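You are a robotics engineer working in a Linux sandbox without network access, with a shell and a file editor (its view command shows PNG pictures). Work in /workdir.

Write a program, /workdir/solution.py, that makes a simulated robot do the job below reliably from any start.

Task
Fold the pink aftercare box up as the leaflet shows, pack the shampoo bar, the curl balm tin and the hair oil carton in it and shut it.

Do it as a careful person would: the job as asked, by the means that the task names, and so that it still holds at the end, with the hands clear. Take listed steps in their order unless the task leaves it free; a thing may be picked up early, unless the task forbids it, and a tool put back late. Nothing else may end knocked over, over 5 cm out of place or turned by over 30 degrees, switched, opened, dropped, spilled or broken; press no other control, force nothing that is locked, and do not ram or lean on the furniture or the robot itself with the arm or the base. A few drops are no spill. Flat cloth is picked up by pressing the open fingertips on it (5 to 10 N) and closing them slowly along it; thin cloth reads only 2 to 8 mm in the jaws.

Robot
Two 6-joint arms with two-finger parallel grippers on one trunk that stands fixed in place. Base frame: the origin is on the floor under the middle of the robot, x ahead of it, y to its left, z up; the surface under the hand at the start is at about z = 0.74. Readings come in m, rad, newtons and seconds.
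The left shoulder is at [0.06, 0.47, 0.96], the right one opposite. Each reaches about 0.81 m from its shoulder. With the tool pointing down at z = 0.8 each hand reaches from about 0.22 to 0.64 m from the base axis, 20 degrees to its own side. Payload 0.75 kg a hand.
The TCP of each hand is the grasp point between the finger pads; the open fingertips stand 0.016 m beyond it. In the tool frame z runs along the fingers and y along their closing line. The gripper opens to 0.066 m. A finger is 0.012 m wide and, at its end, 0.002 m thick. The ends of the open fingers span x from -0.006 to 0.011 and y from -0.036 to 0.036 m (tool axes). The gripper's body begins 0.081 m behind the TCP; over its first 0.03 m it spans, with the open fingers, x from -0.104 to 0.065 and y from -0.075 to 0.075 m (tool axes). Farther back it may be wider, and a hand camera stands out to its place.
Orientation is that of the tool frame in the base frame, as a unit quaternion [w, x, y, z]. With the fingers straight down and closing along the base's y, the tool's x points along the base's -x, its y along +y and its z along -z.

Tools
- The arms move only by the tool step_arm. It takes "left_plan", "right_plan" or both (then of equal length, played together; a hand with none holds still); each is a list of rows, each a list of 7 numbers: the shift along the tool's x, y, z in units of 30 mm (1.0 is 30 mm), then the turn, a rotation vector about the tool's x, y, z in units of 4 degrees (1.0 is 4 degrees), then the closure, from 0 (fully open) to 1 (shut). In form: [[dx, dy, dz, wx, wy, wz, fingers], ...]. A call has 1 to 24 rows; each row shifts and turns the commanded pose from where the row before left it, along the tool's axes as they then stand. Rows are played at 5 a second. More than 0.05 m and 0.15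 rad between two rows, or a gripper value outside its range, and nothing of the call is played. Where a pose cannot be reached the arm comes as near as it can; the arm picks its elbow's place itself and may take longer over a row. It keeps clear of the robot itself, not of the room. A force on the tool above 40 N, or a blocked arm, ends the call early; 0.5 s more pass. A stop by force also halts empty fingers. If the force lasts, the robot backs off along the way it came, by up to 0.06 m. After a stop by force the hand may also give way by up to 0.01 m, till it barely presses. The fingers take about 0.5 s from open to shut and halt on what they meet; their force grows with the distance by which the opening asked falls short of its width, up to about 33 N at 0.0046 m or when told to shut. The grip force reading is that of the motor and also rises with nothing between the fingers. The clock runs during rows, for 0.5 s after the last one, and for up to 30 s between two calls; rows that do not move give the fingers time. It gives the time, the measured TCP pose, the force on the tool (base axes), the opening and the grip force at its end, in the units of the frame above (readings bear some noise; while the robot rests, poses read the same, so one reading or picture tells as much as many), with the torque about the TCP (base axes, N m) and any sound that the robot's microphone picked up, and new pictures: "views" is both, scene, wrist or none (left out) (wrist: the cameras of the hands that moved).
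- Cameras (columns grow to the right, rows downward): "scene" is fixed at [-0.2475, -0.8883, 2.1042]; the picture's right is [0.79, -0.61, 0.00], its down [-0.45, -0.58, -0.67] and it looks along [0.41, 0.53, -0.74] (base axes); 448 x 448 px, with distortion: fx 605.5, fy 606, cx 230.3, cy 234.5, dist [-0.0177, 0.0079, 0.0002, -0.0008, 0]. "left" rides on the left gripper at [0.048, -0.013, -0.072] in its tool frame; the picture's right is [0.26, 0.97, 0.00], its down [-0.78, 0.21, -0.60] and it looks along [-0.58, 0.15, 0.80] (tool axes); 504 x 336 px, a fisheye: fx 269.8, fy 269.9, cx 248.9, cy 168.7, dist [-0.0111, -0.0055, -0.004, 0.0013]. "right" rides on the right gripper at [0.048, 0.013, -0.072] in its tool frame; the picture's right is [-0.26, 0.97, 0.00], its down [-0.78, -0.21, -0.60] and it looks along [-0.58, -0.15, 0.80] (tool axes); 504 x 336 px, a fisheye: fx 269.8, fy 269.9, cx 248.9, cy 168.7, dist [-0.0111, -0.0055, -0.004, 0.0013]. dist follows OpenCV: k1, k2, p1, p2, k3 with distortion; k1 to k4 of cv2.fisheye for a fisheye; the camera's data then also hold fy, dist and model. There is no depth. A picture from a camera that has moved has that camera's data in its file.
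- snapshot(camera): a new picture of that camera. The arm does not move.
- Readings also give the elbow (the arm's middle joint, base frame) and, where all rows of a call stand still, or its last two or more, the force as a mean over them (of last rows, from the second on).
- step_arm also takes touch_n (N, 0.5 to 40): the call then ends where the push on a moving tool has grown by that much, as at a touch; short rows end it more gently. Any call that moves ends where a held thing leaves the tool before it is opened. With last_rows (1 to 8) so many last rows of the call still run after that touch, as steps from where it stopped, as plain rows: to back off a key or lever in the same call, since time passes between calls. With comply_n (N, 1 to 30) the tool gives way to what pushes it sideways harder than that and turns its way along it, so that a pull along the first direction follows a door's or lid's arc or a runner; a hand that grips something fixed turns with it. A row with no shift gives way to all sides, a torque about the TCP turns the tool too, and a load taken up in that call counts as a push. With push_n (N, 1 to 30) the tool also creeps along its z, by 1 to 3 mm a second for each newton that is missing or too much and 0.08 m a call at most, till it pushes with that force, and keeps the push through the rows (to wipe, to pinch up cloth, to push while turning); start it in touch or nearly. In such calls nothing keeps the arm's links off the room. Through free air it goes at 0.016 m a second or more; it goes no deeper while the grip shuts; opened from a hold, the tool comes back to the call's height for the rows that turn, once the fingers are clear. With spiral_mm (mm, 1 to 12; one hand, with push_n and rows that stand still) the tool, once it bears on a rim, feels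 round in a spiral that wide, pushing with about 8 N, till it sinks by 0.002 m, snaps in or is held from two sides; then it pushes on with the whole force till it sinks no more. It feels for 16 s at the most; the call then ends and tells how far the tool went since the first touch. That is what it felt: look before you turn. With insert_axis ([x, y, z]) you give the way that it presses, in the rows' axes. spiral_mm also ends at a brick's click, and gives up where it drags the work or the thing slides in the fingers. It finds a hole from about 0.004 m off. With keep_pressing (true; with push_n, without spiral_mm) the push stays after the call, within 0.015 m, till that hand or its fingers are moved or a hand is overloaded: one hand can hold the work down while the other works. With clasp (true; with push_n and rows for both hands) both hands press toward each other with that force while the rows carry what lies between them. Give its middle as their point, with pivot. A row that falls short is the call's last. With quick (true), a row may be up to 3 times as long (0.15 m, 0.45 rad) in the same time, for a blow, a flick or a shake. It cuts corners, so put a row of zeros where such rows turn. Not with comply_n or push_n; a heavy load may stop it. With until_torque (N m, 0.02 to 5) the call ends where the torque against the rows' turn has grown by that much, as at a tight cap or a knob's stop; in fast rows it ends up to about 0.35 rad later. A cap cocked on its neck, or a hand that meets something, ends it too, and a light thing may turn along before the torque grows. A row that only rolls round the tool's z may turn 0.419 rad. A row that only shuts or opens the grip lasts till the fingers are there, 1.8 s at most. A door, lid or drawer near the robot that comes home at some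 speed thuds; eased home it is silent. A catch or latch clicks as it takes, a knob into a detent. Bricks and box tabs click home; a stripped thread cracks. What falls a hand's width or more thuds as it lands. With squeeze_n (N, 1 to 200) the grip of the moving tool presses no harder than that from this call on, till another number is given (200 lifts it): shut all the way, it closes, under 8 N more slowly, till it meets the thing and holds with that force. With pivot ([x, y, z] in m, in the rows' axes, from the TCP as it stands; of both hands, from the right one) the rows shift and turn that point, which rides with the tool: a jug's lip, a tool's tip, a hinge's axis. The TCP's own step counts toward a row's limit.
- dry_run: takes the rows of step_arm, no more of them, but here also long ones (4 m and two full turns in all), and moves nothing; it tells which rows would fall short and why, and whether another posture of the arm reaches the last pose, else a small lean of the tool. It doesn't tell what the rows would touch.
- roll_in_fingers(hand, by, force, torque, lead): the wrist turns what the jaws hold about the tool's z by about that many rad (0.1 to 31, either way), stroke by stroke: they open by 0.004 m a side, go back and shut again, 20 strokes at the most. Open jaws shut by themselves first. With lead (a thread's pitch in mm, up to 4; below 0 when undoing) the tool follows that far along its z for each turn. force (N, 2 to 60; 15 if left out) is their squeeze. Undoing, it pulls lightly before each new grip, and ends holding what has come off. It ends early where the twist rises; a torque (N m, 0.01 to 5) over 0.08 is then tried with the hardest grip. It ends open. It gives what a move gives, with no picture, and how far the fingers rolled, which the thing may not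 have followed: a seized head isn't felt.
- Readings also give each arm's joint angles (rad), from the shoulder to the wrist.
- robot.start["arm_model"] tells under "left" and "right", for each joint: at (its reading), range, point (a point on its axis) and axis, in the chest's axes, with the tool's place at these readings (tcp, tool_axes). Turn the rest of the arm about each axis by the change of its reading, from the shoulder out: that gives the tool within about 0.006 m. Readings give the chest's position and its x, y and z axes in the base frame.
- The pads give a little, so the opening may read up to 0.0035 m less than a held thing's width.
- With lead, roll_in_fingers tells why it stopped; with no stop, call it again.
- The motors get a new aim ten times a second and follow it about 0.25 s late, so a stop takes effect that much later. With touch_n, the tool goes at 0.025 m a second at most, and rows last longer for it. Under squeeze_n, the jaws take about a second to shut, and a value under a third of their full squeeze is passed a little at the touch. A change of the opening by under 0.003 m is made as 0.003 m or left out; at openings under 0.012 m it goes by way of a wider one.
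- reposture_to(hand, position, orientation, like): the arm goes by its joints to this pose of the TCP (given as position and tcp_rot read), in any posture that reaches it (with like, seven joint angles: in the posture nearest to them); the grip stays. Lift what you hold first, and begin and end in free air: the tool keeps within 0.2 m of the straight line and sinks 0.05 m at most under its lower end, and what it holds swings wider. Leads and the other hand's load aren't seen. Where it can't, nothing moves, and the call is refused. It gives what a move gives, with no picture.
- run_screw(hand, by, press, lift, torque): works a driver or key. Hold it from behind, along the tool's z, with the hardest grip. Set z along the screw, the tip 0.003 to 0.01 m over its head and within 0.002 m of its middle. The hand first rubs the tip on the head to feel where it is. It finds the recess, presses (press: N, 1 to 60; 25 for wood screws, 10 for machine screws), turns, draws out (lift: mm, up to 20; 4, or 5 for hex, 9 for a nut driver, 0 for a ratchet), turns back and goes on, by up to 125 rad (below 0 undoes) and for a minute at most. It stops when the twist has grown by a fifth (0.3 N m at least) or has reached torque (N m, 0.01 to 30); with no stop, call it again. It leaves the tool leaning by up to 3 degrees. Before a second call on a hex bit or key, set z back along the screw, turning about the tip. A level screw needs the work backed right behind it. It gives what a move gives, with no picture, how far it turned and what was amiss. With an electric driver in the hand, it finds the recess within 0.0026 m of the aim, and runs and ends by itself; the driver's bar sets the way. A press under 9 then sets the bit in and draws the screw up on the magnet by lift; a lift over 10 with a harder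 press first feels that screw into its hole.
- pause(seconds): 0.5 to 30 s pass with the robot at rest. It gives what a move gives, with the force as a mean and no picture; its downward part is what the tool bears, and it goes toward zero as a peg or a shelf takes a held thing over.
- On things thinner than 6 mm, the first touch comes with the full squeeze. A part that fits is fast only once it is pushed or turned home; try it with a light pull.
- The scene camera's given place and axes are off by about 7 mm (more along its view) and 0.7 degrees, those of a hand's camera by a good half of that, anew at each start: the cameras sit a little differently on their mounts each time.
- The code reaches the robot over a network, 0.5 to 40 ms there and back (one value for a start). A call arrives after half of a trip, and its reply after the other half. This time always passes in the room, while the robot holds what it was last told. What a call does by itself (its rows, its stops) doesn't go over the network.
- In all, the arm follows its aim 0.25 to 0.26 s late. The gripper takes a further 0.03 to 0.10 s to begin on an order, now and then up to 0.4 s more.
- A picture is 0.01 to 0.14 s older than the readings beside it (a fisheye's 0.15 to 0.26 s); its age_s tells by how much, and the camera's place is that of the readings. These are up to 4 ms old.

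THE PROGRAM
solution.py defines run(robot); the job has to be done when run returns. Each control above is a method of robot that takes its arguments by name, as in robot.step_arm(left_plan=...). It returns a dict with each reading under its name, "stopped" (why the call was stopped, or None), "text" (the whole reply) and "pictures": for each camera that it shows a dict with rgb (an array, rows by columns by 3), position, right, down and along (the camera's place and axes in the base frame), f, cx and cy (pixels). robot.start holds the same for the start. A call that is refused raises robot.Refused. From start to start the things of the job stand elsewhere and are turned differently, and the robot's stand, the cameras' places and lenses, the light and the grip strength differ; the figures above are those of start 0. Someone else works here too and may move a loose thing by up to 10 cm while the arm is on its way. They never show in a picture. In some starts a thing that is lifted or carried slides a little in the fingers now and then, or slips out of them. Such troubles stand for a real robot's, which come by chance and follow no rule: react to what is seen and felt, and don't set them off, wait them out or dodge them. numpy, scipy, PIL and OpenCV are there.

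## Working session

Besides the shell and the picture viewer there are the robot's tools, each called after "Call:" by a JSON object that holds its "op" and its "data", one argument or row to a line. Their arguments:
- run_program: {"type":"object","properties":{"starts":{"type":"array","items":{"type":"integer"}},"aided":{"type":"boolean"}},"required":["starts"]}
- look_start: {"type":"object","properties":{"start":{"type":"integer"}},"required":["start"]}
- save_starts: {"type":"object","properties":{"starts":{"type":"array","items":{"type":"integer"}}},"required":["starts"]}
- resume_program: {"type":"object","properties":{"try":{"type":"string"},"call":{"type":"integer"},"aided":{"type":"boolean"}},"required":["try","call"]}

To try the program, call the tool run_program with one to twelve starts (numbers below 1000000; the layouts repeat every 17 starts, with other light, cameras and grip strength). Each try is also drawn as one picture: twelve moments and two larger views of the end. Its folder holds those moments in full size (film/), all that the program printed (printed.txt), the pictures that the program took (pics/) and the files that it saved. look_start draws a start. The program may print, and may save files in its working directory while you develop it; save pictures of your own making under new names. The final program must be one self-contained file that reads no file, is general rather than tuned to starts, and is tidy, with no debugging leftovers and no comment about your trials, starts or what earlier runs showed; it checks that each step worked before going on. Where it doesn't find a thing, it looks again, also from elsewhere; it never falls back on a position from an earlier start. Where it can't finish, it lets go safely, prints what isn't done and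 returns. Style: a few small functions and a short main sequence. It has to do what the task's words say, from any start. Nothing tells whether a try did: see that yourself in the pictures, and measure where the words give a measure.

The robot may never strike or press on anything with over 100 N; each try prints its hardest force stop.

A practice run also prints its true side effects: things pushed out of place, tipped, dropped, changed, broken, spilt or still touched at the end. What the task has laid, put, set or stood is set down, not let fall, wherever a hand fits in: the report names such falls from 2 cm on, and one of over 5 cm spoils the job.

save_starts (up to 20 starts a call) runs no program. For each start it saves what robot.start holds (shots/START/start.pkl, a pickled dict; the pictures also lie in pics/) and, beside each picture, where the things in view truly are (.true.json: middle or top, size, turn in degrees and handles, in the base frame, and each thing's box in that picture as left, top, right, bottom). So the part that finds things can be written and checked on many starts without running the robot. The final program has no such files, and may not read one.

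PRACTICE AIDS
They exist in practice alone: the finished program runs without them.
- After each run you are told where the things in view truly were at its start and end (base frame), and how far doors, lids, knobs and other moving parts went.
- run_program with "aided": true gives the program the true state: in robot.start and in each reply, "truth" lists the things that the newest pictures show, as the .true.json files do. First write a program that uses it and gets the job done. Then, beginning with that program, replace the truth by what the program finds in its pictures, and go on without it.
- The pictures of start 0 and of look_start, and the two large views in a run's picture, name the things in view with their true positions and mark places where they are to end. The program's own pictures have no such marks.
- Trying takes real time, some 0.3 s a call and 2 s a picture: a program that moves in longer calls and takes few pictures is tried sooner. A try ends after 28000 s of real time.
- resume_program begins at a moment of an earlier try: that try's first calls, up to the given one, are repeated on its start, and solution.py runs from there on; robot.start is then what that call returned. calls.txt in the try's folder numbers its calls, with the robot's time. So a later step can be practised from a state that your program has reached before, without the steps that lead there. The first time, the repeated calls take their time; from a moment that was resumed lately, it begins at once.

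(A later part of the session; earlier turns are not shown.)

```bash
cd /workdir && ls runs | tail -8 && sed -n '/STAGE fold_front/,$p' runs/072_start27/log.txt | cut -c1-170 | head -190
```

```text
068_start8
069_start1
070_start8
071_start8
072_start23
072_start26
072_start27
072_start31
438 STAGE fold_front t739 real 914
  440 l glance 0.69 of 89 by -0 -2 
   446 l caught 1,-152,3 e1,1,1 w 60.0 g 15.8 F-1,0,27 (396 228 1 y-1 t0) lsi:85 lbe:91
447 STOP stopped in row 8 (left hand): the held thing left the tool; the commanded pose is now the measured one
   448 l rock 24 1,-148,15 e1,-1,0 w 52.5 g 0.1 F-1,1,16 (396 229 0 y-1 t0)
   449 l rock 2 1,-148,5 e1,-2,1 w 47.0 g 0.0 F-2,1,12 (395 229 1 y-1 t0)
   450 l jaws -1 53 0,-150,4 e0,-3,2 w 52.8 g 0.0 F-4,4,15 (395 230 1 y-1 t0)
   452 l caught 0,-150,4 e0,-3,2 w 52.8 g 0.0 F2,-2,15 (395 230 1 y-1 t0)
   453 l rock 16 0,-148,11 e0,-3,1 w 47.3 g 0.1 F1,-4,16 (395 230 1 y-1 t0)
   454 l rock 32 0,-142,15 e0,-2,-0 w 38.9 g 0.1 F3,-3,12 (395 230 1 y-1 t0) rfe:97
   455 l rock 44 -1,-136,17 e-1,-2,1 w 31.3 g 0.1 F-5,2,19 (400 230 0 y-3 t0) rsi:92 rfe:108
   457 l jaws 44 36 3,-136,19 e3,-2,4 w 35.4 g 0.0 F-4,1,9 (403 231 0 y-2 t0)
   460 l jaws 0 66 2,-152,5 e2,1,2 w 66.1 g 0.1 F-4,6,3 (402 234 1 y-2 t0) rsi:81 rfe:88
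  462 l off 5,-157,73 e5,-4,9 w 66.1 g 0.0 F-0,-0,-4 (403 232 1 y-2 t0)
467 LOOK t787 q0.92 (396 226 -3) err -0 -1 0.1 wt:0 iw:4[-0] peak 30
  469 l glance 0.72 of 88 by -1 0 
   476 l caught -1,-150,3 e-1,3,1 w 58.6 g 12.9 F-2,1,26 (403 231 1 y-2 t0)
   477 l rock 24 -1,-148,15 e-1,-1,1 w 55.1 g 5.8 F1,-1,23 (403 231 1 y-2 t0) wt:15 iw:15
   478 l rock 2 -1,-151,5 e-1,-2,1 w 51.0 g 0.0 F-0,-1,18 (403 234 1 y-2 t0) wt:0 iw:-0
   479 l jaws -1 56 -1,-152,3 e-1,-3,1 w 56.8 g 0.0 F-1,-1,18 (403 235 1 y-2 t0)
   482 l caught -1,-151,3 e-1,-2,1 w 53.6 g 0.1 F1,-2,22 (403 235 1 y-2 t0)
   483 l rock 16 -1,-148,11 e-1,-3,1 w 51.6 g 7.9 F1,-3,24 (403 235 1 y-2 t0) wt:9 iw:10
484 STOP stopped in row 2 (left hand): the held thing left the tool; the commanded pose is now the measured one
   485 l rock 32 -1,-142,16 e-1,-1,-0 w 44.4 g 0.0 F-1,1,14 (403 235 1 y-2 t0) rfe:95 wt:2 iw:1
   486 l rock 44 -2,-139,20 e-2,-3,2 w 35.4 g 0.0 F-4,-0,18 (405 234 1 y-2 t0) rsi:91 lsi:81 rfe:102
   488 l jaws 44 40 -1,-138,21 e-1,-4,4 w 39.4 g 0.0 F-4,1,10 (407 234 0 y-3 t0) rfe:104
   491 l jaws 0 66 -1,-154,4 e-1,-1,1 w 66.1 g 0.1 F-5,4,7 (407 237 1 y-3 t0) rsi:81 rfe:88
  493 l off 2,-156,71 e2,-3,6 w 65.5 g 0.0 F0,0,-4 (408 235 1 y-3 t0)
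498 LOOK t839 q0.95 (401 229 -3) err -0 -1 0.5 lsi:81 wt:0 iw:4[1] peak 30
  500 l glance 0.77 of 86 by -0 -0 
   507 l caught -1,-150,3 e-1,3,1 w 59.7 g 12.5 F-6,6,23 (408 234 1 y-2 t0)
   508 l rock 24 0,-148,15 e-0,-1,0 w 56.0 g 4.2 F-1,2,22 (408 234 1 y-2 t0) wt:17 iw:15
   509 l rock 2 0,-150,5 e-0,-1,1 w 51.0 g 0.0 F-6,4,21 (408 237 1 y-2 t0) wt:1 iw:0
   510 l jaws -1 56 -1,-152,3 e-1,-4,1 w 56.3 g 0.0 F-2,1,18 (408 237 1 y-2 t0)
   513 l caught -1,-151,3 e-1,-2,1 w 53.1 g 4.6 F4,-4,19 (408 237 1 y-3 t0)
   514 l rock 16 0,-149,11 e-0,-4,1 w 52.5 g 7.5 F2,-3,22 (408 237 1 y-3 t0) wt:11 iw:10
   515 l rock 32 -1,-146,18 e-1,-5,1 w 50.5 g 9.1 F2,-2,20 (408 237 1 y-2 t0) wt:20 iw:17
   516 l rock 44 -2,-143,19 e-2,-5,-1 w 42.0 g 0.1 F2,-5,15 (410 237 1 y-3 t0) wt:0 iw:5
   518 l jaws 44 46 -2,-144,21 e-2,-7,1 w 45.2 g 0.0 F1,-3,12 (410 238 1 y-3 t0)
   521 l jaws 0 66 -3,-158,4 e-3,-5,1 w 64.7 g 0.1 F-3,1,13 (408 240 1 y-3 t0)
  523 l off 0,-153,61 e-0,0,-3 w 66.1 g 0.2 F-0,0,-3 (408 244 1 y-3 t0) wt:4
528 LOOK t890 q0.88 (402 238 -4) err 1 -1 0.2 wt:0[4] iw:0[5] peak 32
  530 l glance 0.60 of 78 by 1 2 
   536 l caught 1,-150,3 e1,4,1 w 57.4 g 13.1 F-5,4,27 (408 244 1 y-3 t0)
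   537 l rock 24 1,-146,15 e1,0,1 w 55.4 g 9.7 F2,-1,31 (408 244 1 y-3 t0) wt:17 iw:22
   538 l rock 2 0,-150,5 e0,-2,1 w 53.6 g 11.2 F-2,-0,22 (408 244 1 y-3 t0) wt:6 iw:9
   539 l jaws -1 59 -1,-151,3 e-1,-1,1 w 59.2 g 0.0 F-4,3,27 (408 246 0 y-3 t0)
   542 l caught 0,-148,3 e-0,2,1 w 53.1 g 6.6 F-1,-1,23 (408 246 1 y-3 t0)
   543 l rock 16 0,-146,11 e-0,-0,1 w 51.9 g 8.2 F-1,-1,25 (408 246 0 y-3 t0) wt:15 iw:19
   544 l rock 32 -2,-145,17 e-2,-3,1 w 46.7 g 2.4 F-3,-1,24 (408 247 1 y-3 t0) rsi:86 wt:20 iw:29
   545 l rock 44 0,-142,29 e-0,-6,10 w 40.0 g 0.1 F-10,3,34 (414 247 0 y-4 t0) rfe:90 lfe:93 fw:6 iw:36
   547 l jaws 44 44 -1,-143,30 e-1,-7,12 w 41.5 g 0.0 F-7,-0,30 (414 247 1 y-4 t0) lsi:79 wt:18 iw:32
   550 l jaws 0 66 3,-147,4 e3,6,1 w 66.1 g 1.4 F-6,7,19 (415 243 1 y-3 t0) rsi:81 lsi:81 rfe:88 lfe:89 fw:-0 wt:5 iw:12
  552 l off 4,-150,59 e4,3,-5 w 65.5 g 0.0 F0,-1,-4 (415 242 1 y-3 t0)
557 LOOK t940 q0.94 (408 236 -4) err 0 -1 -0.1 wt:13[5] iw:0[13] peak 36
  559 l glance 0.67 of 65 by -1 1 
  563 l holds 0,46,4 e0,0,0 w 0.0 g 25.7 F-4,1,16 (415 242 0 y-3 t0)
   569 r raise -25,-148,20 e0,3,1 w 49.9 g 0.0 F-3,-4,3 (415 242 0 y-3 t0)
   570 r raise -25,-145,41 e0,-0,-4 w 49.9 g 0.4 F1,2,-4 (415 242 0 y-3 t0) fw:6 wt:9 iw:18
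   571 r raise -24,-132,63 e1,-1,-5 w 50.2 g 0.3 F-1,-2,-5 (415 242 0 y-3 t0) fw:16 wt:14 iw:24
   572 r raise -23,-114,83 e2,-2,-3 w 50.2 g 0.6 F-5,-9,0 (415 242 0 y-3 t0) fw:32 wt:16 iw:28
   573 r raise -20,-92,98 e5,-3,0 w 50.2 g 1.0 F-6,-10,1 (415 242 0 y-3 t0) fw:49
582 LOOK t975 q0.94 (408 237 -4) err 1 -1 -0.1 fw:21 wt:15[7] iw:6[16] peak 21
  584 l glance 0.82 of 56 by -0 -1 
  589 l carried 88,3,29 e6,3,0 w 2.3 g 16.0 F4,0,4 (386 106 3 y0 t2) rsi:90 fw:27 wt:7 iw:16
594 LOOK t999 q0.78 (373 101 -1) err -1 -1 -0.1 fw:24[21] wt:15[7] iw:0[16] peak 12
 596 l glance 0.28 of 76 by -1 1 MOVED
596 PRINT rolling the front wall in - the box is no longer where it was
604 LOOK t1014 q0.79 (373 101 -1) err -1 -1 -0.1 fw:28[21] wt:14[7] iw:0[16] peak 8
  610 l holds 1,45,5 e1,-1,1 w 0.0 g 25.2 F-3,5,17 (381 106 3 y0 t2) rsi:81 bw:2
  614 r curl 20 86 -46,-120,80 e4,1,2 w 53.9 g 0.2 F-3,-7,0 (381 106 0 y0 t0) fw:61 wt:16 iw:27 bw:0
  615 r curl -14 89 -49,-89,79 e1,-1,-1 w 56.8 g 0.1 F-3,-7,2 (381 106 0 y0 t0) fw:84 iw:26
  616 r curl -25 81 -50,-80,71 e0,-1,-2 w 56.8 g 0.1 F-3,-6,3 (381 106 0 y0 t0) rfe:92 lfe:92 fw:91 iw:29
  617 r curl -32 72 -50,-73,64 e0,-1,-2 w 56.8 g 0.3 F-4,-6,4 (381 106 0 y0 t0) rfe:96 lfe:95 wt:26 iw:39
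  618 r curl -35 62 -50,-70,57 e0,-1,-1 w 57.1 g 0.6 F-4,-6,5 (381 106 0 y0 t0) wt:38 iw:42
  619 r curl -35 52 -50,-66,50 e0,1,1 w 51.3 g 1.0 F-4,-6,6 (381 106 0 y0 t0) wt:43 iw:52
  620 r curl -34 42 -50,-65,43 e0,-1,2 w 43.8 g 0.1 F-3,-6,7 (381 106 0 y0 t0) wt:38 iw:73
  621 r curl -33 31 -48,-62,37 e2,2,5 w 40.9 g 0.2 F-1,-3,8 (381 106 0 y0 t0) rsi:83 lsi:83 rfe:93 lfe:93 wt:36 iw:87
  622 r curl -31 21 -48,-60,30 e2,4,8 w 38.3 g 0.9 F-4,-4,8 (381 106 0 y0 t0) iw:96
623 STOP stopped in row 2 (right hand): the held thing left the tool; the commanded pose is now the measured one
624 STOP stopped in row 1 (right hand): the held thing left the tool; the commanded pose is now the measured one
  625 r curl -28 12 -49,-61,21 e1,4,7 w 33.6 g 3.1 F-4,-8,0 (381 106 1 y0 t0) rsi:86 lsi:86 rfe:91 lfe:91 iw:106
  626 r curl -26 6 -46,-61,22 e4,5,14 w 30.2 g 4.7 F-6,-13,1 (384 108 1 y0 t0) iw:110
  627 r rub (3,) -46,-69,22 e4,5,12 w 8.1 g 30.1 F6,11,-3 (385 111 1 y-1 t0) rsi:88 lsi:88 wt:57 iw:122
  632 l press 57,-75,52 e-3,-5,-3 w 0.0 g 25.4 F7,-5,13 (381 113 2 y0 t1) wt:59 iw:120
  633 r rub (-4, 4) -48,-66,22 e2,7,12 w 8.1 g 30.4 F-5,-9,-2 (381 114 1 y0 t0)
  634 l press 55,-74,51 e-5,-3,-4 w 0.0 g 25.3 F-2,-0,22 (381 114 0 y0 t0)
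  635 r rub (-4, 4) -48,-66,22 e2,7,12 w 8.1 g 30.7 F-5,-10,-1 (381 114 1 y0 t0)
  636 l press 56,-74,51 e-4,-3,-4 w 0.0 g 25.4 F-8,4,28 (381 114 0 y0 t0)
  637 r rub (-4, 4) -48,-66,22 e2,7,12 w 8.1 g 30.2 F-5,-9,-1 (381 114 0 y0 t0)
  643 l holds 0,45,5 e-0,-1,1 w 0.0 g 25.9 F0,-1,17 (382 115 1 y0 t1)
  644 r rub (3,) -48,-65,22 e2,8,13 w 8.1 g 30.5 F1,4,-7 (382 115 1 y0 t0)
  649 l press 59,-72,53 e-1,-2,-2 w 0.0 g 26.1 F-5,1,14 (382 114 2 y0 t1)
  650 r rub (-4, 4) -49,-66,23 e1,7,13 w 8.1 g 30.1 F-3,-9,-1 (381 114 1 y0 t0)
  651 l press 58,-71,53 e-2,-1,-2 w 0.0 g 27.1 F4,-4,26 (381 114 1 y0 t0)
  652 r rub (-4, 4) -49,-65,22 e1,8,12 w 8.1 g 30.9 F-7,-12,-2 (381 114 0 y0 t0) wt:60
  653 l press 58,-71,52 e-2,-1,-3 w 0.0 g 26.9 F7,-5,34 (381 114 0 y0 t0) iw:119
  654 r rub (-4, 4) -49,-65,22 e1,8,12 w 8.1 g 31.2 F-6,-10,-2 (381 114 1 y0 t0)
658 STOP stopped in row 4 (left hand): the force on the tool passed its limit at 40 N (the readings are from after the 
658 PRINT rolling the front wall in - stopped in row 4 (left hand): the force on the tool passed its limit at 40 N (the readings are from after the stop); the commanded p
663 STOP stopped in row 1 (right hand): the held thing left the tool; the commanded pose is now the measured one
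670 LOOK t1115 q0.29 (338 -16 7) err 48 -182 -53.8 rsi:99[81] rbe:5[89] lbe:82[90] fw:75[52] wt:54[36] iw:72 rlw:43[0] llw:8[0] lf:96[0] peak 35
674 LOOK t1124 q0.33 (318 175 -24) err 29 10 -85.1 rsi:83 lsi:78[85] rfe:52[88] rbe:104[89] lfe:60[88] lbe:92 fw:47[52] wt:47[36] iw:52[70] bw:101[-1] li:73[-0] rlw:53[0]
678 LOOK t1139 q0.33 (300 184 -25) err 10 19 -86.2 rsi:96[81] lsi:101[85] rbe:86[89] lfe:66[88] lbe:79[90] fw:49[52] wt:41[36] iw:53[70] bw:81[-1] li:13[-0] peak 9
678 PRINT Not done: the box is not to be made out
```

```bash
cd /workdir && for r in 072_start26 072_start23; do echo == $r; sed -n '/STAGE fold_sides/,/STAGE fold_ears/p' runs/$r/log.txt | cut -c1-150 | grep -v glance | head -100; done
```

```text
== 072_start26
118 STAGE fold_sides t189 real 211
   126 l caught 102,0,2 e-3,0,0 w 57.9 g 12.5 F-5,2,26 (381 211 0 y1 t0)
   127 l rock 14 101,1,10 e1,1,0 w 57.0 g 13.5 F2,-1,28 (381 211 0 y1 t0) rsi:20
   128 l rock 2 102,1,5 e1,1,1 w 57.6 g 15.0 F2,-0,20 (381 211 0 y1 t0) rsi:6
   129 l jaws -1 63 103,1,2 e-0,1,0 w 65.6 g 0.0 F-1,1,21 (379 211 0 y1 t0)
   132 l caught 100,1,2 e-3,1,-0 w 57.9 g 8.8 F-1,-0,24 (379 211 0 y1 t0)
   133 l rock 16 99,1,11 e-1,1,0 w 56.6 g 8.8 F-1,1,27 (379 211 0 y1 t0) rsi:26
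   134 l rock 32 94,1,18 e-1,1,1 w 54.4 g 6.0 F-6,4,29 (379 211 0 y1 t0) rsi:46
135 STOP stopped in row 4 (left hand): the held thing left the tool; the commanded pose is now the measured one
136 STOP stopped in row 1 (left hand): the held thing left the tool; the commanded pose is now the measured one
   137 l rock 44 92,2,21 e1,2,-1 w 47.4 g 0.0 F4,-1,10 (375 212 0 y1 t0) rsi:23
   139 l jaws 44 51 93,2,22 e3,2,1 w 51.2 g 0.0 F0,0,6 (375 212 0 y1 t0)
   142 l caught 99,1,3 e-6,1,0 w 48.3 g 3.0 F-4,3,22 (374 212 0 y0 t0)
   143 l rock 16 96,1,10 e2,1,0 w 43.5 g 7.9 F4,-2,18 (375 212 0 y0 t0) rsi:40
   144 l rock 30 94,1,15 e4,1,2 w 41.3 g 9.6 F5,-3,15 (374 212 0 y0 t0) rsi:55
   145 l rock 42 90,1,18 e4,1,2 w 40.6 g 7.6 F5,-1,16 (374 212 0 y0 t0) rsi:67
   146 l jaws 42 30 90,2,18 e7,2,5 w 40.6 g 9.3 F6,-2,17 (374 212 0 y0 t0)
   148 l jaws 42 42 89,1,19 e2,1,1 w 42.2 g 0.0 F2,-0,6 (373 212 0 y0 t0) rsi:65
   151 l caught 97,0,3 e-7,0,-0 w 42.6 g 3.7 F-5,2,23 (374 212 1 y0 t0) rsi:35
   152 l rock 16 93,1,8 e2,1,-0 w 33.9 g 0.0 F5,-4,14 (376 212 0 y0 t0) rsi:58
153 STOP stopped in row 5 (left hand): the held thing left the tool; the commanded pose is now the measured one
   154 l rock 30 87,1,11 e2,1,-0 w 25.9 g 1.4 F4,-2,15 (376 212 0 y0 t0) rsi:84
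   155 l rock 42 81,1,10 e1,1,-1 w 17.0 g 0.0 F5,-2,14 (376 212 0 y0 t0) rsi:107
156 STOP stopped in row 4 (left hand): the held thing left the tool; the commanded pose is now the measured one
   157 l jaws 42 7 77,1,7 e2,1,1 w 7.0 g 0.0 F5,-0,14 (376 212 0 y0 t0) rsi:120
158 STOP stopped in row 1 (left hand): the held thing left the tool; the commanded pose is now the measured one
   160 l jaws 42 11 78,1,8 e1,1,1 w 11.2 g 0.0 F0,-0,7 (375 212 0 y0 t0) rsi:116
  162 l off 106,-2,68 e1,-2,4 w 64.3 g 0.0 F-0,-0,-3 (371 213 1 y0 t0) rsi:67
167 LOOK t280 q0.93 (374 210 0) err 1 -1 0.5 rsi:67 peak 29
   175 l jaws 17 64 75,0,13 e1,0,1 w 64.0 g 0.1 F-0,0,19 (371 213 0 y0 t0)
   176 l jaws 34 55 68,0,20 e1,0,1 w 55.7 g 0.1 F-1,1,18 (372 212 0 y0 t0) rsi:90
   177 l jaws 34 26 58,0,11 e3,0,1 w 26.6 g 1.6 F1,0,16 (372 212 0 y0 t0) rsi:129
   178 l jaws 34 19 57,1,11 e6,1,2 w 20.8 g 4.9 F4,-0,14 (371 213 0 y0 t0) rsi:137 rfe:-3 rbe:-3
   179 l jaws 34 11 59,1,12 e11,1,6 w 13.4 g 6.7 F9,-3,14 (371 213 0 y0 t0) rsi:140 rfe:-6 rbe:-6
  183 l flat 56,2,10 e7,2,4 w 13.8 g 8.1 F6,-2,20 (369 213 0 y0 t0) rsi:145 rfe:-19 rbe:-19
   185 l jaws 34 17 54,1,10 e4,1,2 w 18.6 g 3.8 F1,-1,14 (368 214 0 y0 t0) rsi:142 rfe:-17 rbe:-17
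  187 l off 75,1,59 e-1,1,-5 w 65.9 g 0.3 F1,-0,-3 (363 215 1 y0 t0) rsi:85 rfe:-4 rbe:-5
192 LOOK t314 q0.93 (366 213 -0) err 1 -0 0.2 rsi:84 rfe:-4 rbe:-4 peak 26
  199 l carried 82,-1,28 e0,-1,-1 w 2.2 g 17.5 F-6,4,1 (387 215 1 y0 t0) rsi:89
204 LOOK t338 q0.94 (389 213 -0) err 0 -0 0.3 peak 7
   212 l caught -102,0,2 e3,-0,-0 w 57.6 g 12.1 F0,2,24 (386 215 0 y0 t0) rsi:85
   213 l rock 14 -100,0,10 e-1,-0,-0 w 56.6 g 13.4 F-3,3,22 (386 215 0 y0 t0) lsi:19
   214 l rock 2 -101,0,4 e-1,0,0 w 57.3 g 15.6 F-2,2,29 (386 215 0 y0 t0) lsi:6
   215 l jaws -1 63 -105,0,2 e-1,0,0 w 62.1 g 0.2 F-5,3,28 (391 215 0 y0 t0)
   219 l caught -101,0,2 e2,-0,-0 w 53.4 g 0.1 F-0,2,19 (390 214 0 y0 t0)
   220 l rock 16 -99,0,10 e-2,-0,-0 w 51.5 g 7.9 F-4,2,17 (390 214 0 y0 t0) lsi:24
   221 l rock 32 -98,-1,16 e-5,-1,0 w 45.8 g 2.8 F-6,2,17 (391 214 0 y0 t0) lsi:36
   222 l rock 44 -94,-1,20 e-6,-1,2 w 45.4 g 9.2 F-9,4,23 (391 214 0 y0 t0) lsi:48
   224 l jaws 44 49 -95,-1,21 e-5,-1,0 w 47.4 g 0.1 F-4,0,17 (391 214 0 y0 t0) lsi:20
   228 l caught -103,-1,3 e2,-1,-0 w 47.4 g 1.3 F1,2,11 (390 213 0 y0 t0)
   229 l rock 16 -100,-1,9 e-7,-1,-0 w 43.8 g 9.6 F-7,4,16 (389 213 0 y0 t0) lsi:37
   230 l rock 30 -98,-1,15 e-8,-1,1 w 43.2 g 7.8 F-9,4,19 (390 213 0 y0 t0) lsi:51
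   231 l rock 42 -94,-1,18 e-7,-1,2 w 43.2 g 8.1 F-8,3,18 (390 213 0 y0 t0) lsi:63
   232 l jaws 42 33 -94,-1,19 e-10,-1,5 w 43.2 g 9.3 F-11,6,26 (390 213 0 y0 t0)
   234 l jaws 42 46 -94,-2,19 e-5,-2,0 w 44.5 g 0.0 F-3,1,20 (390 213 0 y0 t0) lsi:60
   238 l caught -101,-1,3 e3,-1,-0 w 42.9 g 1.4 F2,-0,15 (389 213 0 y-1 t0) lsi:32
   239 l rock 16 -97,-1,8 e-6,-1,-1 w 35.5 g 2.5 F-8,3,20 (388 213 0 y-1 t0) lsi:56
240 STOP stopped in row 5 (left hand): the held thing left the tool; the commanded pose is now the measured one
   241 l rock 30 -91,-2,10 e-5,-2,-1 w 25.9 g 0.8 F-6,2,8 (388 213 0 y-1 t0) lsi:84
   242 l rock 42 -84,-1,10 e-4,-1,-1 w 17.9 g 0.0 F-7,3,8 (389 213 0 y-1 t0) lsi:106
   243 l jaws 42 7 -79,0,6 e-4,0,0 w 6.1 g 0.1 F-9,4,12 (388 214 0 y-1 t0) lsi:123
   245 l jaws 42 10 -79,0,7 e-4,0,0 w 9.3 g 0.0 F-5,3,11 (389 214 0 y-1 t0) lsi:119
  247 l off -104,-1,67 e0,-1,2 w 65.9 g 0.1 F0,0,-4 (396 212 1 y-1 t0) lsi:66
252 LOOK t420 q0.94 (398 209 -1) err 0 -0 0.8 lsi:65 peak 34
   261 l jaws 20 54 -74,2,12 e-0,2,0 w 52.2 g 0.0 F-4,3,18 (396 212 0 y-1 t0) lsi:80
   262 l jaws 42 34 -62,1,15 e-1,1,0 w 31.7 g 0.0 F-4,1,17 (396 212 0 y-1 t0) lsi:119
   263 l jaws 42 21 -62,2,11 e-6,2,0 w 20.2 g 0.1 F-12,6,21 (396 212 0 y-1 t0) lsi:130
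   264 l jaws 42 10 -61,2,9 e-9,2,3 w 15.4 g 8.1 F-11,5,24 (396 212 0 y-1 t0) lsi:140 lfe:-9 lbe:-9
   266 l jaws 42 18 -61,2,10 e-5,2,1 w 17.0 g 0.0 F-3,2,21 (397 212 0 y-1 t0) lsi:136 lfe:-4 lbe:-4
267 STOP stopped in row 6 (left hand): the force on the tool passed its limit at 40 N (the readings are from after the 
267 PRINT folding the left side - stopped in row 6 (left hand): the force on the tool passed its limit at 40 N (the readings are from after the stop);
275 LOOK t451 q0.93 (408 206 -0) err -0 -0 0.3 lsi:77 peak 26
   283 l jaws 17 64 -67,-1,13 e-1,-1,1 w 64.6 g 0.0 F-5,2,19 (406 208 0 y0 t0) lsi:78 lfe:-1 lbe:-1
   284 l jaws 34 55 -59,-1,19 e-1,-1,1 w 54.4 g 0.1 F-3,1,18 (406 208 0 y0 t0) lsi:101
   285 l jaws 34 26 -51,-1,12 e-4,-1,1 w 28.2 g 4.5 F-7,4,21 (406 208 0 y0 t0) lsi:138 lfe:-6 lbe:-6
   286 l jaws 34 19 -52,-1,11 e-8,-1,3 w 21.8 g 8.8 F-9,5,26 (406 208 0 y0 t0) lsi:144 lfe:-15 lbe:-15
   287 l jaws 34 13 -52,-1,11 e-11,-1,4 w 19.5 g 11.4 F-14,6,28 (406 208 0 y0 t0) lsi:146 lfe:-19 lbe:-19
  290 l flat -52,-1,10 e-10,-1,3 w 17.0 g 8.7 F-8,5,20 (406 208 0 y0 t0) lsi:150 lfe:-33 lbe:-33
292 STOP stopped in row 1 (left hand): the force on the tool passed its limit at 41 N (the readings are from after the 
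292 PRINT folding the left side - stopped in row 1 (left hand): the force on the tool passed its limit at 41 N (the readings are from after the stop);
301 LOOK t485 q0.95 (444 206 2) err -0 -1 -0.1 lsi:88 lfe:-14 lbe:-15 peak 32
301 STAGE fold_ears t485 real 585
== 072_start23
118 STAGE fold_sides t186 real 204
   125 l caught 102,0,2 e-3,-0,-0 w 57.6 g 12.0 F-1,-1,32 (384 169 0 y1 t0)
   126 l rock 14 101,-1,10 e1,-1,0 w 56.4 g 13.1 F7,-4,29 (384 169 0 y1 t0) rsi:20
   127 l rock 2 101,0,4 e1,-0,0 w 57.2 g 15.5 F0,1,24 (384 169 0 y1 t0) rsi:5
   128 l jaws -1 63 103,1,3 e-0,1,0 w 65.6 g 0.0 F-2,1,24 (382 170 0 y1 t0)
   130 l caught 99,1,2 e-4,1,-0 w 57.8 g 8.5 F-2,1,25 (382 170 0 y1 t0)
   131 l rock 16 98,1,11 e-2,1,0 w 56.4 g 9.0 F1,-2,27 (382 170 0 y1 t0) rsi:26
   132 l rock 32 94,0,18 e-2,0,0 w 54.2 g 6.8 F-3,0,30 (382 170 0 y1 t0) rsi:45
   133 l rock 44 93,0,21 e2,0,0 w 48.6 g 4.1 F5,-3,18 (381 170 0 y1 t0) rsi:54
   135 l jaws 44 51 94,1,22 e3,1,1 w 50.6 g 0.1 F2,-1,11 (380 170 0 y1 t0) rsi:24
   139 l caught 99,1,3 e-6,1,-0 w 47.8 g 4.5 F-4,1,27 (379 171 0 y0 t0)
   140 l rock 16 97,1,10 e3,1,0 w 44.2 g 8.7 F4,-3,20 (380 171 0 y0 t0) rsi:42
   141 l rock 30 95,1,15 e5,1,1 w 42.0 g 6.0 F5,-3,19 (380 171 0 y0 t0) rsi:56
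   142 l rock 42 91,1,18 e5,1,2 w 40.8 g 6.7 F5,-2,17 (378 171 0 y1 t0) rsi:68
   143 l jaws 42 30 91,1,18 e8,1,5 w 40.6 g 9.1 F7,-4,20 (378 171 0 y1 t0)
   145 l jaws 42 44 90,2,19 e2,2,1 w 43.2 g 0.0 F2,1,12 (377 172 0 y1 t0) rsi:64
   149 l caught 98,1,2 e-7,1,-1 w 43.6 g 4.4 F-5,2,29 (378 172 1 y0 t0) rsi:35
   150 l rock 16 94,1,9 e3,1,-0 w 37.6 g 2.6 F3,-2,22 (378 172 0 y0 t0) rsi:52
   151 l rock 30 89,1,12 e3,1,0 w 31.4 g 3.9 F5,-2,20 (378 172 0 y0 t0) rsi:76
   152 l rock 42 84,1,12 e1,1,-1 w 22.6 g 0.1 F4,-3,17 (378 172 0 y0 t0) rsi:99
   153 l jaws 42 12 79,1,9 e3,1,1 w 13.2 g 4.3 F2,-1,20 (378 172 0 y0 t0) rsi:112
   154 l jaws 42 6 79,1,8 e5,1,3 w 10.6 g 7.8 F4,-3,22 (378 172 0 y0 t0) rsi:115
   156 l jaws 42 13 78,1,8 e1,1,1 w 12.4 g 0.0 F1,2,14 (378 171 0 y1 t0)
  158 l off 105,1,61 e1,1,-3 w 64.0 g 0.1 F-0,-1,-3 (376 172 1 y1 t0) rsi:64
163 LOOK t270 q0.91 (375 171 0) err 0 -0 -0.2 rsi:63 peak 32
   171 l jaws 20 54 74,1,13 e1,1,1 w 54.0 g 0.0 F-0,-0,24 (376 172 0 y1 t0) rsi:78
   172 l jaws 42 34 62,0,15 e1,0,1 w 31.6 g 0.0 F0,1,19 (376 172 0 y1 t0) rsi:119
   173 l jaws 42 21 59,0,12 e3,-0,1 w 21.0 g 0.1 F4,-1,18 (376 172 0 y1 t0) rsi:134
   174 l jaws 42 11 59,0,11 e7,0,4 w 16.4 g 7.8 F6,-4,18 (376 172 0 y1 t0) rsi:141 rfe:-8 rbe:-8
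   176 l jaws 42 17 61,1,13 e6,1,4 w 8.6 g 4.1 F5,-2,14 (375 173 0 y0 t0)
  178 l off 82,2,61 e0,2,-3 w 64.8 g 0.1 F-0,1,-4 (370 174 1 y0 t0) rsi:78 rfe:-1 rbe:-1
183 LOOK t299 q0.91 (369 173 -0) err 0 0 0.3 rsi:77 peak 24
   191 l jaws 17 64 66,-1,13 e-0,-1,1 w 64.4 g 0.2 F-1,1,21 (370 174 0 y0 t0) rsi:80
   192 l jaws 34 55 59,-1,20 e1,-1,1 w 55.8 g 0.2 F-3,1,24 (370 174 0 y0 t0) rsi:101
   193 l jaws 34 26 52,-1,13 e6,-1,2 w 27.4 g 5.5 F6,-4,13 (370 174 0 y0 t0) rsi:137 rfe:-4 rbe:-4
   194 l jaws 34 19 50,1,10 e7,1,2 w 19.8 g 2.4 F6,-5,12 (360 177 0 y-2 t0) rfe:-6 rbe:-6
   195 l jaws 34 13 50,1,11 e9,1,4 w 15.8 g 7.0 F9,-4,13 (360 177 0 y-2 t0) rsi:141 rfe:-8 rbe:-9
  199 l flat 48,2,9 e7,2,3 w 16.0 g 8.1 F6,-2,18 (358 178 0 y-2 t0) rsi:144 rfe:-18 rbe:-18
   201 l jaws 34 19 49,2,10 e5,2,2 w 19.2 g 0.1 F3,1,12 (358 178 0 y-2 t0) rsi:137 rfe:-8 rbe:-8
  203 l off 69,3,61 e1,3,-4 w 65.0 g 0.0 F0,1,-3 (353 179 1 y-2 t0) rsi:85 rfe:-5 rbe:-5
208 LOOK t334 q0.89 (353 178 -2) err 1 -0 0.3 rsi:84 rfe:-4 rbe:-5 peak 24
  215 l carried 83,1,28 e1,1,-0 w 2.0 g 17.1 F-4,4,1 (391 173 1 y0 t0) rsi:89
220 LOOK t356 q0.91 (390 171 -0) err -0 -1 0.4 peak 8
   228 l caught -102,1,3 e3,1,1 w 56.4 g 12.6 F-1,4,26 (391 172 0 y0 t0) rsi:85
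   229 l rock 14 -101,1,11 e-2,1,1 w 55.6 g 10.3 F-5,5,24 (391 172 0 y0 t0) lsi:19
   230 l rock 2 -102,1,5 e-2,1,1 w 56.0 g 16.9 F-5,4,34 (391 172 0 y0 t0) lsi:5
231 STOP stopped in row 3 (left hand): the force on the tool passed its limit at 42 N (the readings are from after the 
   233 l jaws -1 66 -103,0,3 e1,-0,1 w 65.2 g 0.1 F-2,-1,10 (393 172 0 y0 t0)
  235 l off -101,-1,67 e3,-1,3 w 66.0 g 0.1 F0,0,-4 (393 172 1 y0 t0)
235 PRINT folding the left side - stopped in row 3 (left hand): the force on the tool passed its limit at 42 N (the readings are from after the stop);
243 LOOK t391 q0.90 (391 171 -0) err -0 0 0.2 lsi:8[4] peak 35
   252 l caught -102,0,3 e2,0,1 w 57.6 g 8.1 F2,-1,17 (392 172 0 y0 t0)
   253 l rock 16 -100,1,12 e-1,1,1 w 56.2 g 7.6 F-4,3,20 (392 172 0 y0 t0) lsi:26
   254 l rock 32 -98,1,18 e-3,1,1 w 51.2 g 5.8 F-5,3,20 (392 172 0 y0 t0) lsi:43
   255 l rock 44 -95,1,22 e-5,1,2 w 49.4 g 5.9 F-8,5,23 (392 172 0 y0 t0) lsi:55
256 STOP stopped in row 1 (left hand): the held thing left the tool; the commanded pose is now the measured one
   258 l jaws 44 49 -94,0,22 e-5,0,2 w 47.8 g 0.1 F-4,2,9 (397 172 0 y0 t0) lsi:25
   262 l caught -99,2,3 e5,2,0 w 48.2 g 2.5 F3,0,13 (399 171 1 y0 t0) lsi:23
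   263 l rock 16 -97,3,10 e-3,3,0 w 42.6 g 7.1 F-5,3,20 (398 171 0 y0 t0) lsi:38
   264 l rock 30 -94,3,15 e-5,3,2 w 42.2 g 6.4 F-10,8,26 (398 171 0 y0 t0) lsi:53
   265 l rock 42 -90,3,19 e-4,3,2 w 41.8 g 8.9 F-11,9,29 (399 171 0 y0 t0) lsi:65
   266 l jaws 42 31 -90,3,19 e-7,3,5 w 41.8 g 9.0 F-15,11,34 (399 171 0 y0 t0)
   268 l jaws 42 44 -86,0,19 e2,-0,1 w 43.6 g 0.1 F2,-1,12 (403 169 0 y1 t0) lsi:62
   273 l caught -99,2,3 e6,2,0 w 43.4 g 2.7 F6,-3,19 (397 171 1 y0 t0) lsi:34
274 STOP stopped in row 5 (left hand): the force on the tool passed its limit at 40 N (the readings are from after the 
   276 l jaws 16 39 -95,1,9 e-4,1,1 w 38.4 g 1.1 F-5,5,6 (398 170 0 y0 t0) lsi:50
  278 l off -103,-2,68 e1,-2,4 w 66.0 g 0.1 F-1,0,-4 (404 169 1 y1 t0) lsi:35
278 PRINT folding the left side - stopped in row 5 (left hand): the force on the tool passed its limit at 40 N (the readings are from after the stop);
286 LOOK t465 q0.92 (403 168 1) err -0 0 0.1 lsi:35 peak 38
   295 l caught -92,0,4 e4,0,1 w 53.2 g 4.0 F-1,3,14 (403 169 0 y1 t0) lsi:37
   296 l rock 16 -87,0,10 e0,0,0 w 43.6 g 0.1 F-4,4,14 (403 169 0 y1 t0) lsi:66
   297 l rock 30 -81,0,13 e-1,0,0 w 32.4 g 0.1 F-5,4,15 (403 169 0 y1 t0) lsi:92
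   298 l rock 42 -76,0,11 e-2,0,-1 w 19.6 g 0.1 F-6,4,14 (403 169 0 y1 t0) lsi:116
   299 l jaws 42 9 -74,1,7 e-7,1,1 w 7.6 g 0.0 F-11,6,18 (405 169 0 y1 t0) lsi:126
   301 l jaws 42 11 -74,1,8 e-6,1,1 w 9.4 g 0.0 F-11,7,20 (405 169 0 y1 t0) lsi:124
  303 l off -97,1,62 e0,1,-2 w 66.0 g 0.1 F-0,0,-4 (412 167 1 y1 t0) lsi:68
308 LOOK t498 q0.93 (411 165 1) err 1 -0 0.2 lsi:68 peak 28
   316 l jaws 17 64 -74,0,13 e-1,-0,1 w 65.2 g 0.1 F-4,3,16 (412 167 0 y1 t0)
   317 l jaws 34 55 -66,0,19 e-0,0,1 w 53.8 g 0.0 F-6,3,17 (412 167 0 y1 t0) lsi:94
   318 l jaws 34 26 -58,1,11 e-4,1,1 w 25.2 g 0.0 F-8,7,18 (412 167 0 y1 t0) lsi:132
   319 l jaws 34 19 -57,1,11 e-7,1,2 w 20.6 g 6.9 F-10,7,19 (412 167 0 y1 t0) lsi:139 lfe:-8 lbe:-8
   320 l jaws 34 11 -55,0,10 e-7,-0,4 w 15.6 g 8.0 F-9,5,20 (418 166 0 y1 t0) lsi:143 lfe:-13 lbe:-13
  322 l flat -54,0,10 e-7,-0,4 w 14.0 g 8.3 F-8,6,21 (418 166 0 y1 t0) lsi:145 lfe:-18 lbe:-19
   324 l jaws 34 18 -54,-1,9 e-4,-1,1 w 17.8 g 0.0 F-2,2,21 (418 166 0 y1 t0) lsi:141 lfe:-16 lbe:-16
  326 l off -76,0,60 e0,0,-4 w 64.8 g 0.1 F1,-0,-4 (423 165 1 y1 t0) lsi:84 lfe:-4 lbe:-4
331 LOOK t530 q0.93 (422 164 1) err -0 1 0.2 lsi:84 lfe:-4 lbe:-5 peak 28
331 STAGE fold_ears t530 real 624
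```

```bash
cd /workdir && for r in 072_start26 072_start23 072_start31; do echo == $r; sed -n '/STAGE pack/,/STAGE shut/p' runs/$r/log.txt | cut -c1-150 | grep -v ring; done; grep -B14 -A6 'left lid wing - ' runs/072_start31/log.txt | cut -c1-150
```

```text
== 072_start26
658 STAGE pack t1130 real 1465
660 GOOD shampoo bar box frame 78 -190 109 true 78 -193 z13 110 tilt 0
662 GOOD shampoo bar box frame 78 -186 109 true 78 -193 z13 110 tilt 0
  665 r at 80,-185,14 e2,1,1 w 65.9 g 0.0 F2,0,3 (369 87 0 y0 t0) li:0
  666 r gripped 80,-185,14 e2,1,1 w 47.7 g 8.0 F1,-1,4 (369 87 0 y0 t0)
  671 r put -27,-24,12 e0,0,-0 w 47.7 g 8.1 F1,0,4 (369 87 0 y0 t0) bw:35
  676 r glance 0.87 of 175 err 1 3 0.5
676 GOOD shampoo bar box frame -27 -29 89 true -29 -31 z12 90 tilt 0
679 GOOD curl balm tin box frame 148 -175 179 true 153 -171 z13 98 tilt 0
681 GOOD curl balm tin box frame 151 -174 179 true 153 -171 z13 98 tilt 0
  684 r at 151,-173,14 e-1,1,1 w 65.6 g 0.0 F-5,-3,3 (369 87 0 y0 t0)
  685 r gripped 154,-173,14 e2,1,1 w 48.6 g 8.6 F-3,-2,1 (369 87 0 y0 t0)
  690 r put -23,38,11 e-1,-2,-1 w 48.6 g 8.5 F-4,-7,6 (367 87 0 y0 t0)
  695 r glance 0.77 of 182 err 2 -0 0.9
695 GOOD curl balm tin box frame -21 40 179 true -18 38 z12 88 tilt 0
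700 GOOD hair oil carton box frame 228 -147 102 true 229 -151 z13 103 tilt 0
702 GOOD hair oil carton box frame 228 -147 102 true 229 -151 z13 103 tilt 0
  705 r at 227,-147,15 e-2,1,2 w 52.2 g 0.1 F-9,-6,5 (362 85 0 y0 t0)
  706 r gripped 228,-146,14 e-0,2,1 w 30.7 g 6.5 F-2,-1,4 (362 85 0 y0 t0)
707 STOP stopped in row 4 (right hand): the held thing left the tool; the commanded pose is now the measured one
707 PRINT packing the hair oil carton - stopped in row 4 (right hand): the held thing left the tool; the commanded pose is now the measured one
714 GOOD hair oil carton box frame 229 -148 102 true 229 -152 z13 103 tilt 0
717 GOOD hair oil carton box frame 227 -149 102 true 229 -152 z13 103 tilt 0
  720 r at 227,-149,16 e-0,1,3 w 52.2 g 0.3 F-10,-4,5 (362 85 0 y0 t0)
  721 r gripped 229,-149,14 e2,1,1 w 30.7 g 5.5 F-8,-3,2 (362 85 0 y0 t0)
722 STOP stopped in row 4 (right hand): the held thing left the tool; the commanded pose is now the measured one
722 PRINT packing the hair oil carton - stopped in row 4 (right hand): the held thing left the tool; the commanded pose is now the measured one
729 GOOD hair oil carton box frame 230 -149 102 true 230 -152 z13 103 tilt 0
732 GOOD hair oil carton box frame 231 -153 102 true 230 -152 z13 103 tilt 0
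  735 r at 234,-152,17 e3,1,4 w 52.2 g 0.0 F-5,-3,2 (362 85 0 y0 t0)
  736 r gripped 235,-152,17 e4,2,4 w 29.8 g 6.9 F-1,-1,3 (362 85 0 y0 t0)
  741 r put 42,2,12 e1,0,-0 w 27.2 g 6.1 F-6,-9,5 (362 85 0 y0 t0)
  746 r glance 0.67 of 176 err 1 -0 1.3
746 GOOD hair oil carton box frame 41 5 89 true 39 0 z12 90 tilt 0
753 LOOK t1303 q0.78 (366 84 -0) err -0 1 0.3 rbe:90 lbe:93 fw:94[90] wt:12[79] lf:41[73] peak 14
753 STAGE shut t1303 real 1617
== 072_start23
692 STAGE pack t1185 real 1522
694 GOOD shampoo bar box frame 162 -304 75 true 162 -305 z13 76 tilt 0
696 GOOD shampoo bar box frame 161 -302 75 true 162 -305 z13 76 tilt 0
  699 r at 162,-302,14 e1,1,1 w 66.0 g 0.1 F1,1,2 (373 72 0 y-1 t0) bw:35 li:0
  700 r gripped 162,-302,13 e0,1,-0 w 47.6 g 7.7 F-4,-2,4 (373 72 0 y-1 t0)
  705 r put -29,-24,12 e-2,-0,-0 w 47.6 g 7.0 F-4,-6,5 (374 73 0 y-1 t0) iw:100
  710 r glance 0.92 of 137 err -1 0 0.9
710 GOOD shampoo bar box frame -27 -27 88 true -28 -31 z12 90 tilt 0
713 GOOD curl balm tin box frame 83 -282 0 true 86 -281 z13 64 tilt 0
715 GOOD curl balm tin box frame 84 -285 0 true 86 -281 z13 64 tilt 0
  718 r at 88,-281,25 e4,4,12 w 65.0 g 0.1 F-8,-5,22 (374 73 0 y-1 t0)
  719 r gripped 93,-280,26 e8,6,13 w 0.0 g 25.3 F-0,-1,18 (374 73 0 y-1 t0)
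719 PRINT packing the curl balm tin - it is not between the fingers
726 GOOD curl balm tin box frame 97 -298 0 true 111 -298 z13 64 tilt 0
729 GOOD curl balm tin box frame 106 -301 0 true 111 -298 z13 64 tilt 0
  732 r at 106,-302,13 e-1,-0,0 w 65.6 g 0.1 F-4,-2,2 (374 73 0 y-1 t0)
  733 r gripped 109,-301,14 e2,1,1 w 48.4 g 7.7 F-2,-1,1 (374 73 0 y-1 t0)
  738 r put -23,41,13 e-1,1,1 w 48.4 g 8.5 F-2,-3,4 (374 73 0 y-1 t0)
  743 r glance 0.84 of 172 err -0 1 1.3
743 GOOD curl balm tin box frame -24 41 0 true -22 41 z12 54 tilt 0
746 GOOD hair oil carton box frame 16 -256 67 true 19 -257 z13 69 tilt 0
748 GOOD hair oil carton box frame 13 -257 67 true 19 -257 z13 69 tilt 0
  751 r at 13,-257,13 e-0,1,-0 w 52.2 g 0.1 F-3,-2,3 (372 72 0 y-1 t0)
  752 r gripped 15,-256,14 e2,2,1 w 27.2 g 6.4 F-2,-2,3 (372 72 0 y-1 t0)
  757 r put 41,2,12 e0,0,0 w 27.2 g 6.5 F-6,-8,6 (372 73 0 y0 t0)
  762 r glance 0.84 of 167 err -1 1 0.5
762 GOOD hair oil carton box frame 40 3 88 true 36 -1 z12 89 tilt 0
769 LOOK t1325 q0.94 (372 72 -0) err -0 1 0.2 iw:97[100] peak 23
769 STAGE shut t1325 real 1640
== 072_start31
682 STAGE pack t1159 real 1447
684 GOOD shampoo bar box frame 52 -205 162 true 52 -208 z13 163 tilt 0
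686 GOOD shampoo bar box frame 46 -205 162 true 52 -208 z13 163 tilt 0
  689 r at 45,-206,12 e-2,-0,-1 w 66.0 g 0.0 F-2,-1,0 (370 70 0 y0 t0) li:0
  690 r gripped 43,-207,10 e-3,-1,-3 w 47.6 g 8.2 F-4,-3,1 (370 70 0 y0 t0)
  695 r put -28,-24,10 e-1,-0,-2 w 47.6 g 8.2 F-0,-0,1 (370 70 0 y0 t0) bw:35
  700 r glance 0.81 of 171 err 0 -1 0.9
700 GOOD shampoo bar box frame -24 -27 89 true -26 -32 z12 91 tilt 0
703 GOOD curl balm tin box frame 22 -279 179 true 25 -280 z13 151 tilt 0
705 GOOD curl balm tin box frame 21 -281 179 true 25 -280 z13 151 tilt 0
  708 r at 20,-281,15 e-1,0,2 w 65.6 g 0.0 F1,-0,2 (370 70 0 y0 t0)
  709 r gripped 19,-282,14 e-2,-0,1 w 48.7 g 6.0 F-0,-1,4 (370 70 0 y0 t0)
  714 r put -22,41,13 e0,1,1 w 48.7 g 6.8 F0,-1,5 (370 70 0 y0 t0)
  719 r glance 0.78 of 230 err 0 0 0.9
719 GOOD curl balm tin box frame -24 40 179 true -21 40 z12 141 tilt 0
722 GOOD hair oil carton box frame 0 -346 155 true 2 -348 z13 156 tilt 0
724 GOOD hair oil carton box frame -4 -347 155 true 2 -348 z13 156 tilt 0
  727 r at -7,-349,14 e-3,-1,1 w 52.0 g 0.0 F-2,-1,2 (367 69 0 y0 t0)
  728 r gripped -6,-348,13 e-2,-0,0 w 27.2 g 7.7 F-1,-0,4 (367 69 0 y0 t0)
  733 r put 43,3,14 e2,1,2 w 27.2 g 8.1 F-1,-1,5 (367 69 0 y0 t0)
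  738 r glance 0.79 of 191 err 1 -0 0.6
738 GOOD hair oil carton box frame 40 3 88 true 39 0 z12 89 tilt 0
745 LOOK t1270 q0.94 (374 68 1) err 1 1 0.2 fw:98[90] peak 11
745 STAGE shut t1270 real 1540
   606 l jaws 35 26 47,208,12 e4,1,1 w 25.5 g 0.1 F7,-3,11 (368 73 0 y0 t0) rlw:141
   607 l jaws 35 16 44,209,9 e4,2,1 w 16.1 g 0.0 F6,-1,11 (368 73 0 y0 t0) rlw:157
  611 l flat 42,209,8 e2,2,1 w 14.5 g 0.1 F10,-3,16 (367 73 0 y0 t0) rlw:160
   613 l jaws 35 19 43,209,10 e2,2,1 w 18.6 g 0.0 F2,-0,14 (367 73 0 y0 t0) rlw:152
  615 l off 66,209,62 e0,2,-3 w 65.9 g 0.1 F1,-0,-4 (366 73 0 y1 t0) rlw:94
620 LOOK t1059 q0.85 (370 73 1) err 1 1 0.6 bw:0 li:0 rlw:94 peak 25
   629 l jaws 17 64 -66,208,14 e-2,1,1 w 65.0 g 0.1 F-5,3,14 (366 73 1 y1 t0)
   630 l jaws 35 55 -58,208,20 e-2,1,1 w 55.3 g 0.1 F-6,4,16 (366 73 1 y1 t0) llw:94
   631 l jaws 35 38 -53,208,15 e-4,1,1 w 37.3 g 0.1 F-6,4,14 (366 73 1 y1 t0) llw:116
   632 l jaws 35 26 -51,208,12 e-7,1,1 w 24.8 g 0.1 F-11,4,16 (366 73 1 y1 t0) llw:137
   633 l jaws 35 16 -48,208,9 e-8,1,1 w 15.4 g 0.0 F-11,5,18 (366 73 1 y1 t0) llw:156
  635 l flat -47,208,9 e-7,0,1 w 15.3 g 0.0 F-10,5,17 (366 73 1 y1 t0)
   637 l jaws 35 18 -48,207,9 e-7,0,1 w 16.5 g 0.1 F-10,3,22 (366 73 1 y1 t0) llw:154
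638 STOP stopped in row 5 (left hand): the force on the tool passed its limit at 52 N (the readings are from after the 
638 PRINT folding the left lid wing - stopped in row 5 (left hand): the force on the tool passed its limit at 52 N (the readings are from after the st
649 LOOK t1101 q0.88 (373 71 -0) err 0 2 0.5 fw:98[90] bw:0 li:0 llw:90 peak 28
  653 r glance 0.76 of 75 by -1 -1 
  657 r holds -31,-73,19 e-1,-0,-4 w 8.5 g 21.3 F1,3,10 (370 72 0 y0 t0) bw:2
  663 l under -1,227,31 e-1,2,-1 w 66.0 g 0.0 F-4,0,3 (371 71 9 y0 t6) llw:91
  666 l raised 1,22,189 e1,2,-3 w 66.0 g 0.0 F-4,5,1 (370 70 1 y0 t0) li:13
673 LOOK t1141 q0.88 (373 69 0) err 1 1 0.7 fw:99[90] bw:35 li:0 peak 11
```

```bash
cd /workdir && cat dev/show.py dev/v.py; ls runs/072_start26 | head; ls runs/072_start26/pics | tail -30 | tr '\n' ' '; sed -n '700,712p' runs/072_start26/calls.txt | cut -c1-200
```

```text
# usage: show.py run call [est] : pictures of a look with the true (or fitted) model
exec(open('/workdir/dev/v.py').read())
L=[l for l in looks(sys.argv[1]) if l['n']==int(sys.argv[2])][0]; b=mkbox(L['after']); V=[unpack(d) for d in L['views']]
if len(sys.argv)<4: truefold(L,b)
def d2(v):
    im=cv2.resize(np.dstack([(v.pink*120+20).clip(0,255).astype(np.uint8)]*3),None,fx=2,fy=2,interpolation=cv2.INTER_CUBIC)
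    for u,w in v.pixels(BLANK.contour(v.eye()@placed(b))[2]): cv2.circle(im,(int((u+.5)*2),int((w+.5)*2)),1,(0,200,0),-1)
    return im[::-1,::-1]
sheet([cv2.resize(v.rgb.astype(np.uint8),None,fx=2,fy=2,interpolation=cv2.INTER_CUBIC)[::-1,::-1][140:,100:900].copy() for v in V]+[d2(v)[140:,100:900].copy() for v in V],len(V))
# offline vision harness
import sys,pickle,numpy as np,glob,json,time,copy
sys.path.insert(0,'/workdir/dev')
from u import sheet
exec(''.join(open('/workdir/dev/'+f).read() for f in('p1_arm.py','p2_box.py','p3_see.py')))
np.set_printoptions(precision=3,suppress=True,linewidth=200)
class R0:
    def __init__(s,n=7): s.start=pickle.load(open(f'/workdir/shots/{n}/start.pkl','rb'))
def draw(view,poses,scale=2,pink=False):
    im=view.rgb.astype(np.uint8) if not pink else np.dstack([(view.pink*200+30).clip(0,255).astype(np.uint8)]*3)
    im=im.copy(); im[view.known<.5]=im[view.known<.5]//2+np.uint8([0,0,60])
    im=cv2.resize(im,None,fx=scale,fy=scale,interpolation=cv2.INTER_CUBIC)
    for u,v in view.pixels(BLANK.contour(poses)[2]): cv2.circle(im,(int((u+.5)*scale),int((v+.5)*scale)),1,(0,200,0),-1)
    return im[::-1,::-1].copy()
def log_score(score,r,c):
    global SC
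    s=score.copy(); s[max(r-20,0):r+20,max(c-20,0):c+20]=0; SC=(round(float(score.max()),2),round(float(s.max()),2))
def looks(run):
    f=open(glob.glob('/workdir/runs/%s*/looks.pkl'%run)[-1],'rb'); o=[]
    while 1:
        try: o.append(pickle.load(f))
        except EOFError: return o
_arms={}
def unpack(d,seed=7):
    a=copy.copy(_arms.setdefault(d['hand'],Arm(R0(seed),d['hand']))); a.mount=d['mount']; a.correct(d['errors']); a.q=d['q']; a.opening=d['opening']
    a.reply={'pictures':{d['hand']:{**d['picture'],'rgb':cv2.imdecode(d['picture']['rgb'],1)}}}
    return View(a,d['centre'])
def mkbox(st):
    b=Box(*st[:3]); b.fold=dict(st[3]); return b
def truefold(L,b):
    for n in HINGES:
        if n in L['truth']: b.fold[n]=L['truth'][n]['now']
    return b
calls.txt
film
film.png
log.txt
looks.pkl
pics
printed.txt
solution.py
states.pkl
741_right.json 741_right.png 755_right.json 755_right.png 758_right.json 758_right.png 760_right.json 760_right.png 762_right.json 762_right.png 775_right.json 775_right.png 778_right.json 778_right.png 790_right.json 790_right.png 793_right.json 793_right.png 808_right.json 808_right.png 813_left.json 813_left.png 815_left.json 815_left.png 817_right.json 817_right.png 839_left.json 839_left.png 841_left.json 841_left.png 700 1202.1 s step_arm
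701 1208.2 s reposture_to
702 1210.0 s step_arm
703 1211.1 s step_arm
704 1211.8 s step_arm
705 1213.2 s step_arm
706 1217.1 s step_arm
707 1219.4 s step_arm
708 1220.8 s step_arm
709 1222.5 s step_arm
710 1223.6 s step_arm
711 1225.6 s reposture_to
712 1226.7 s step_arm
```

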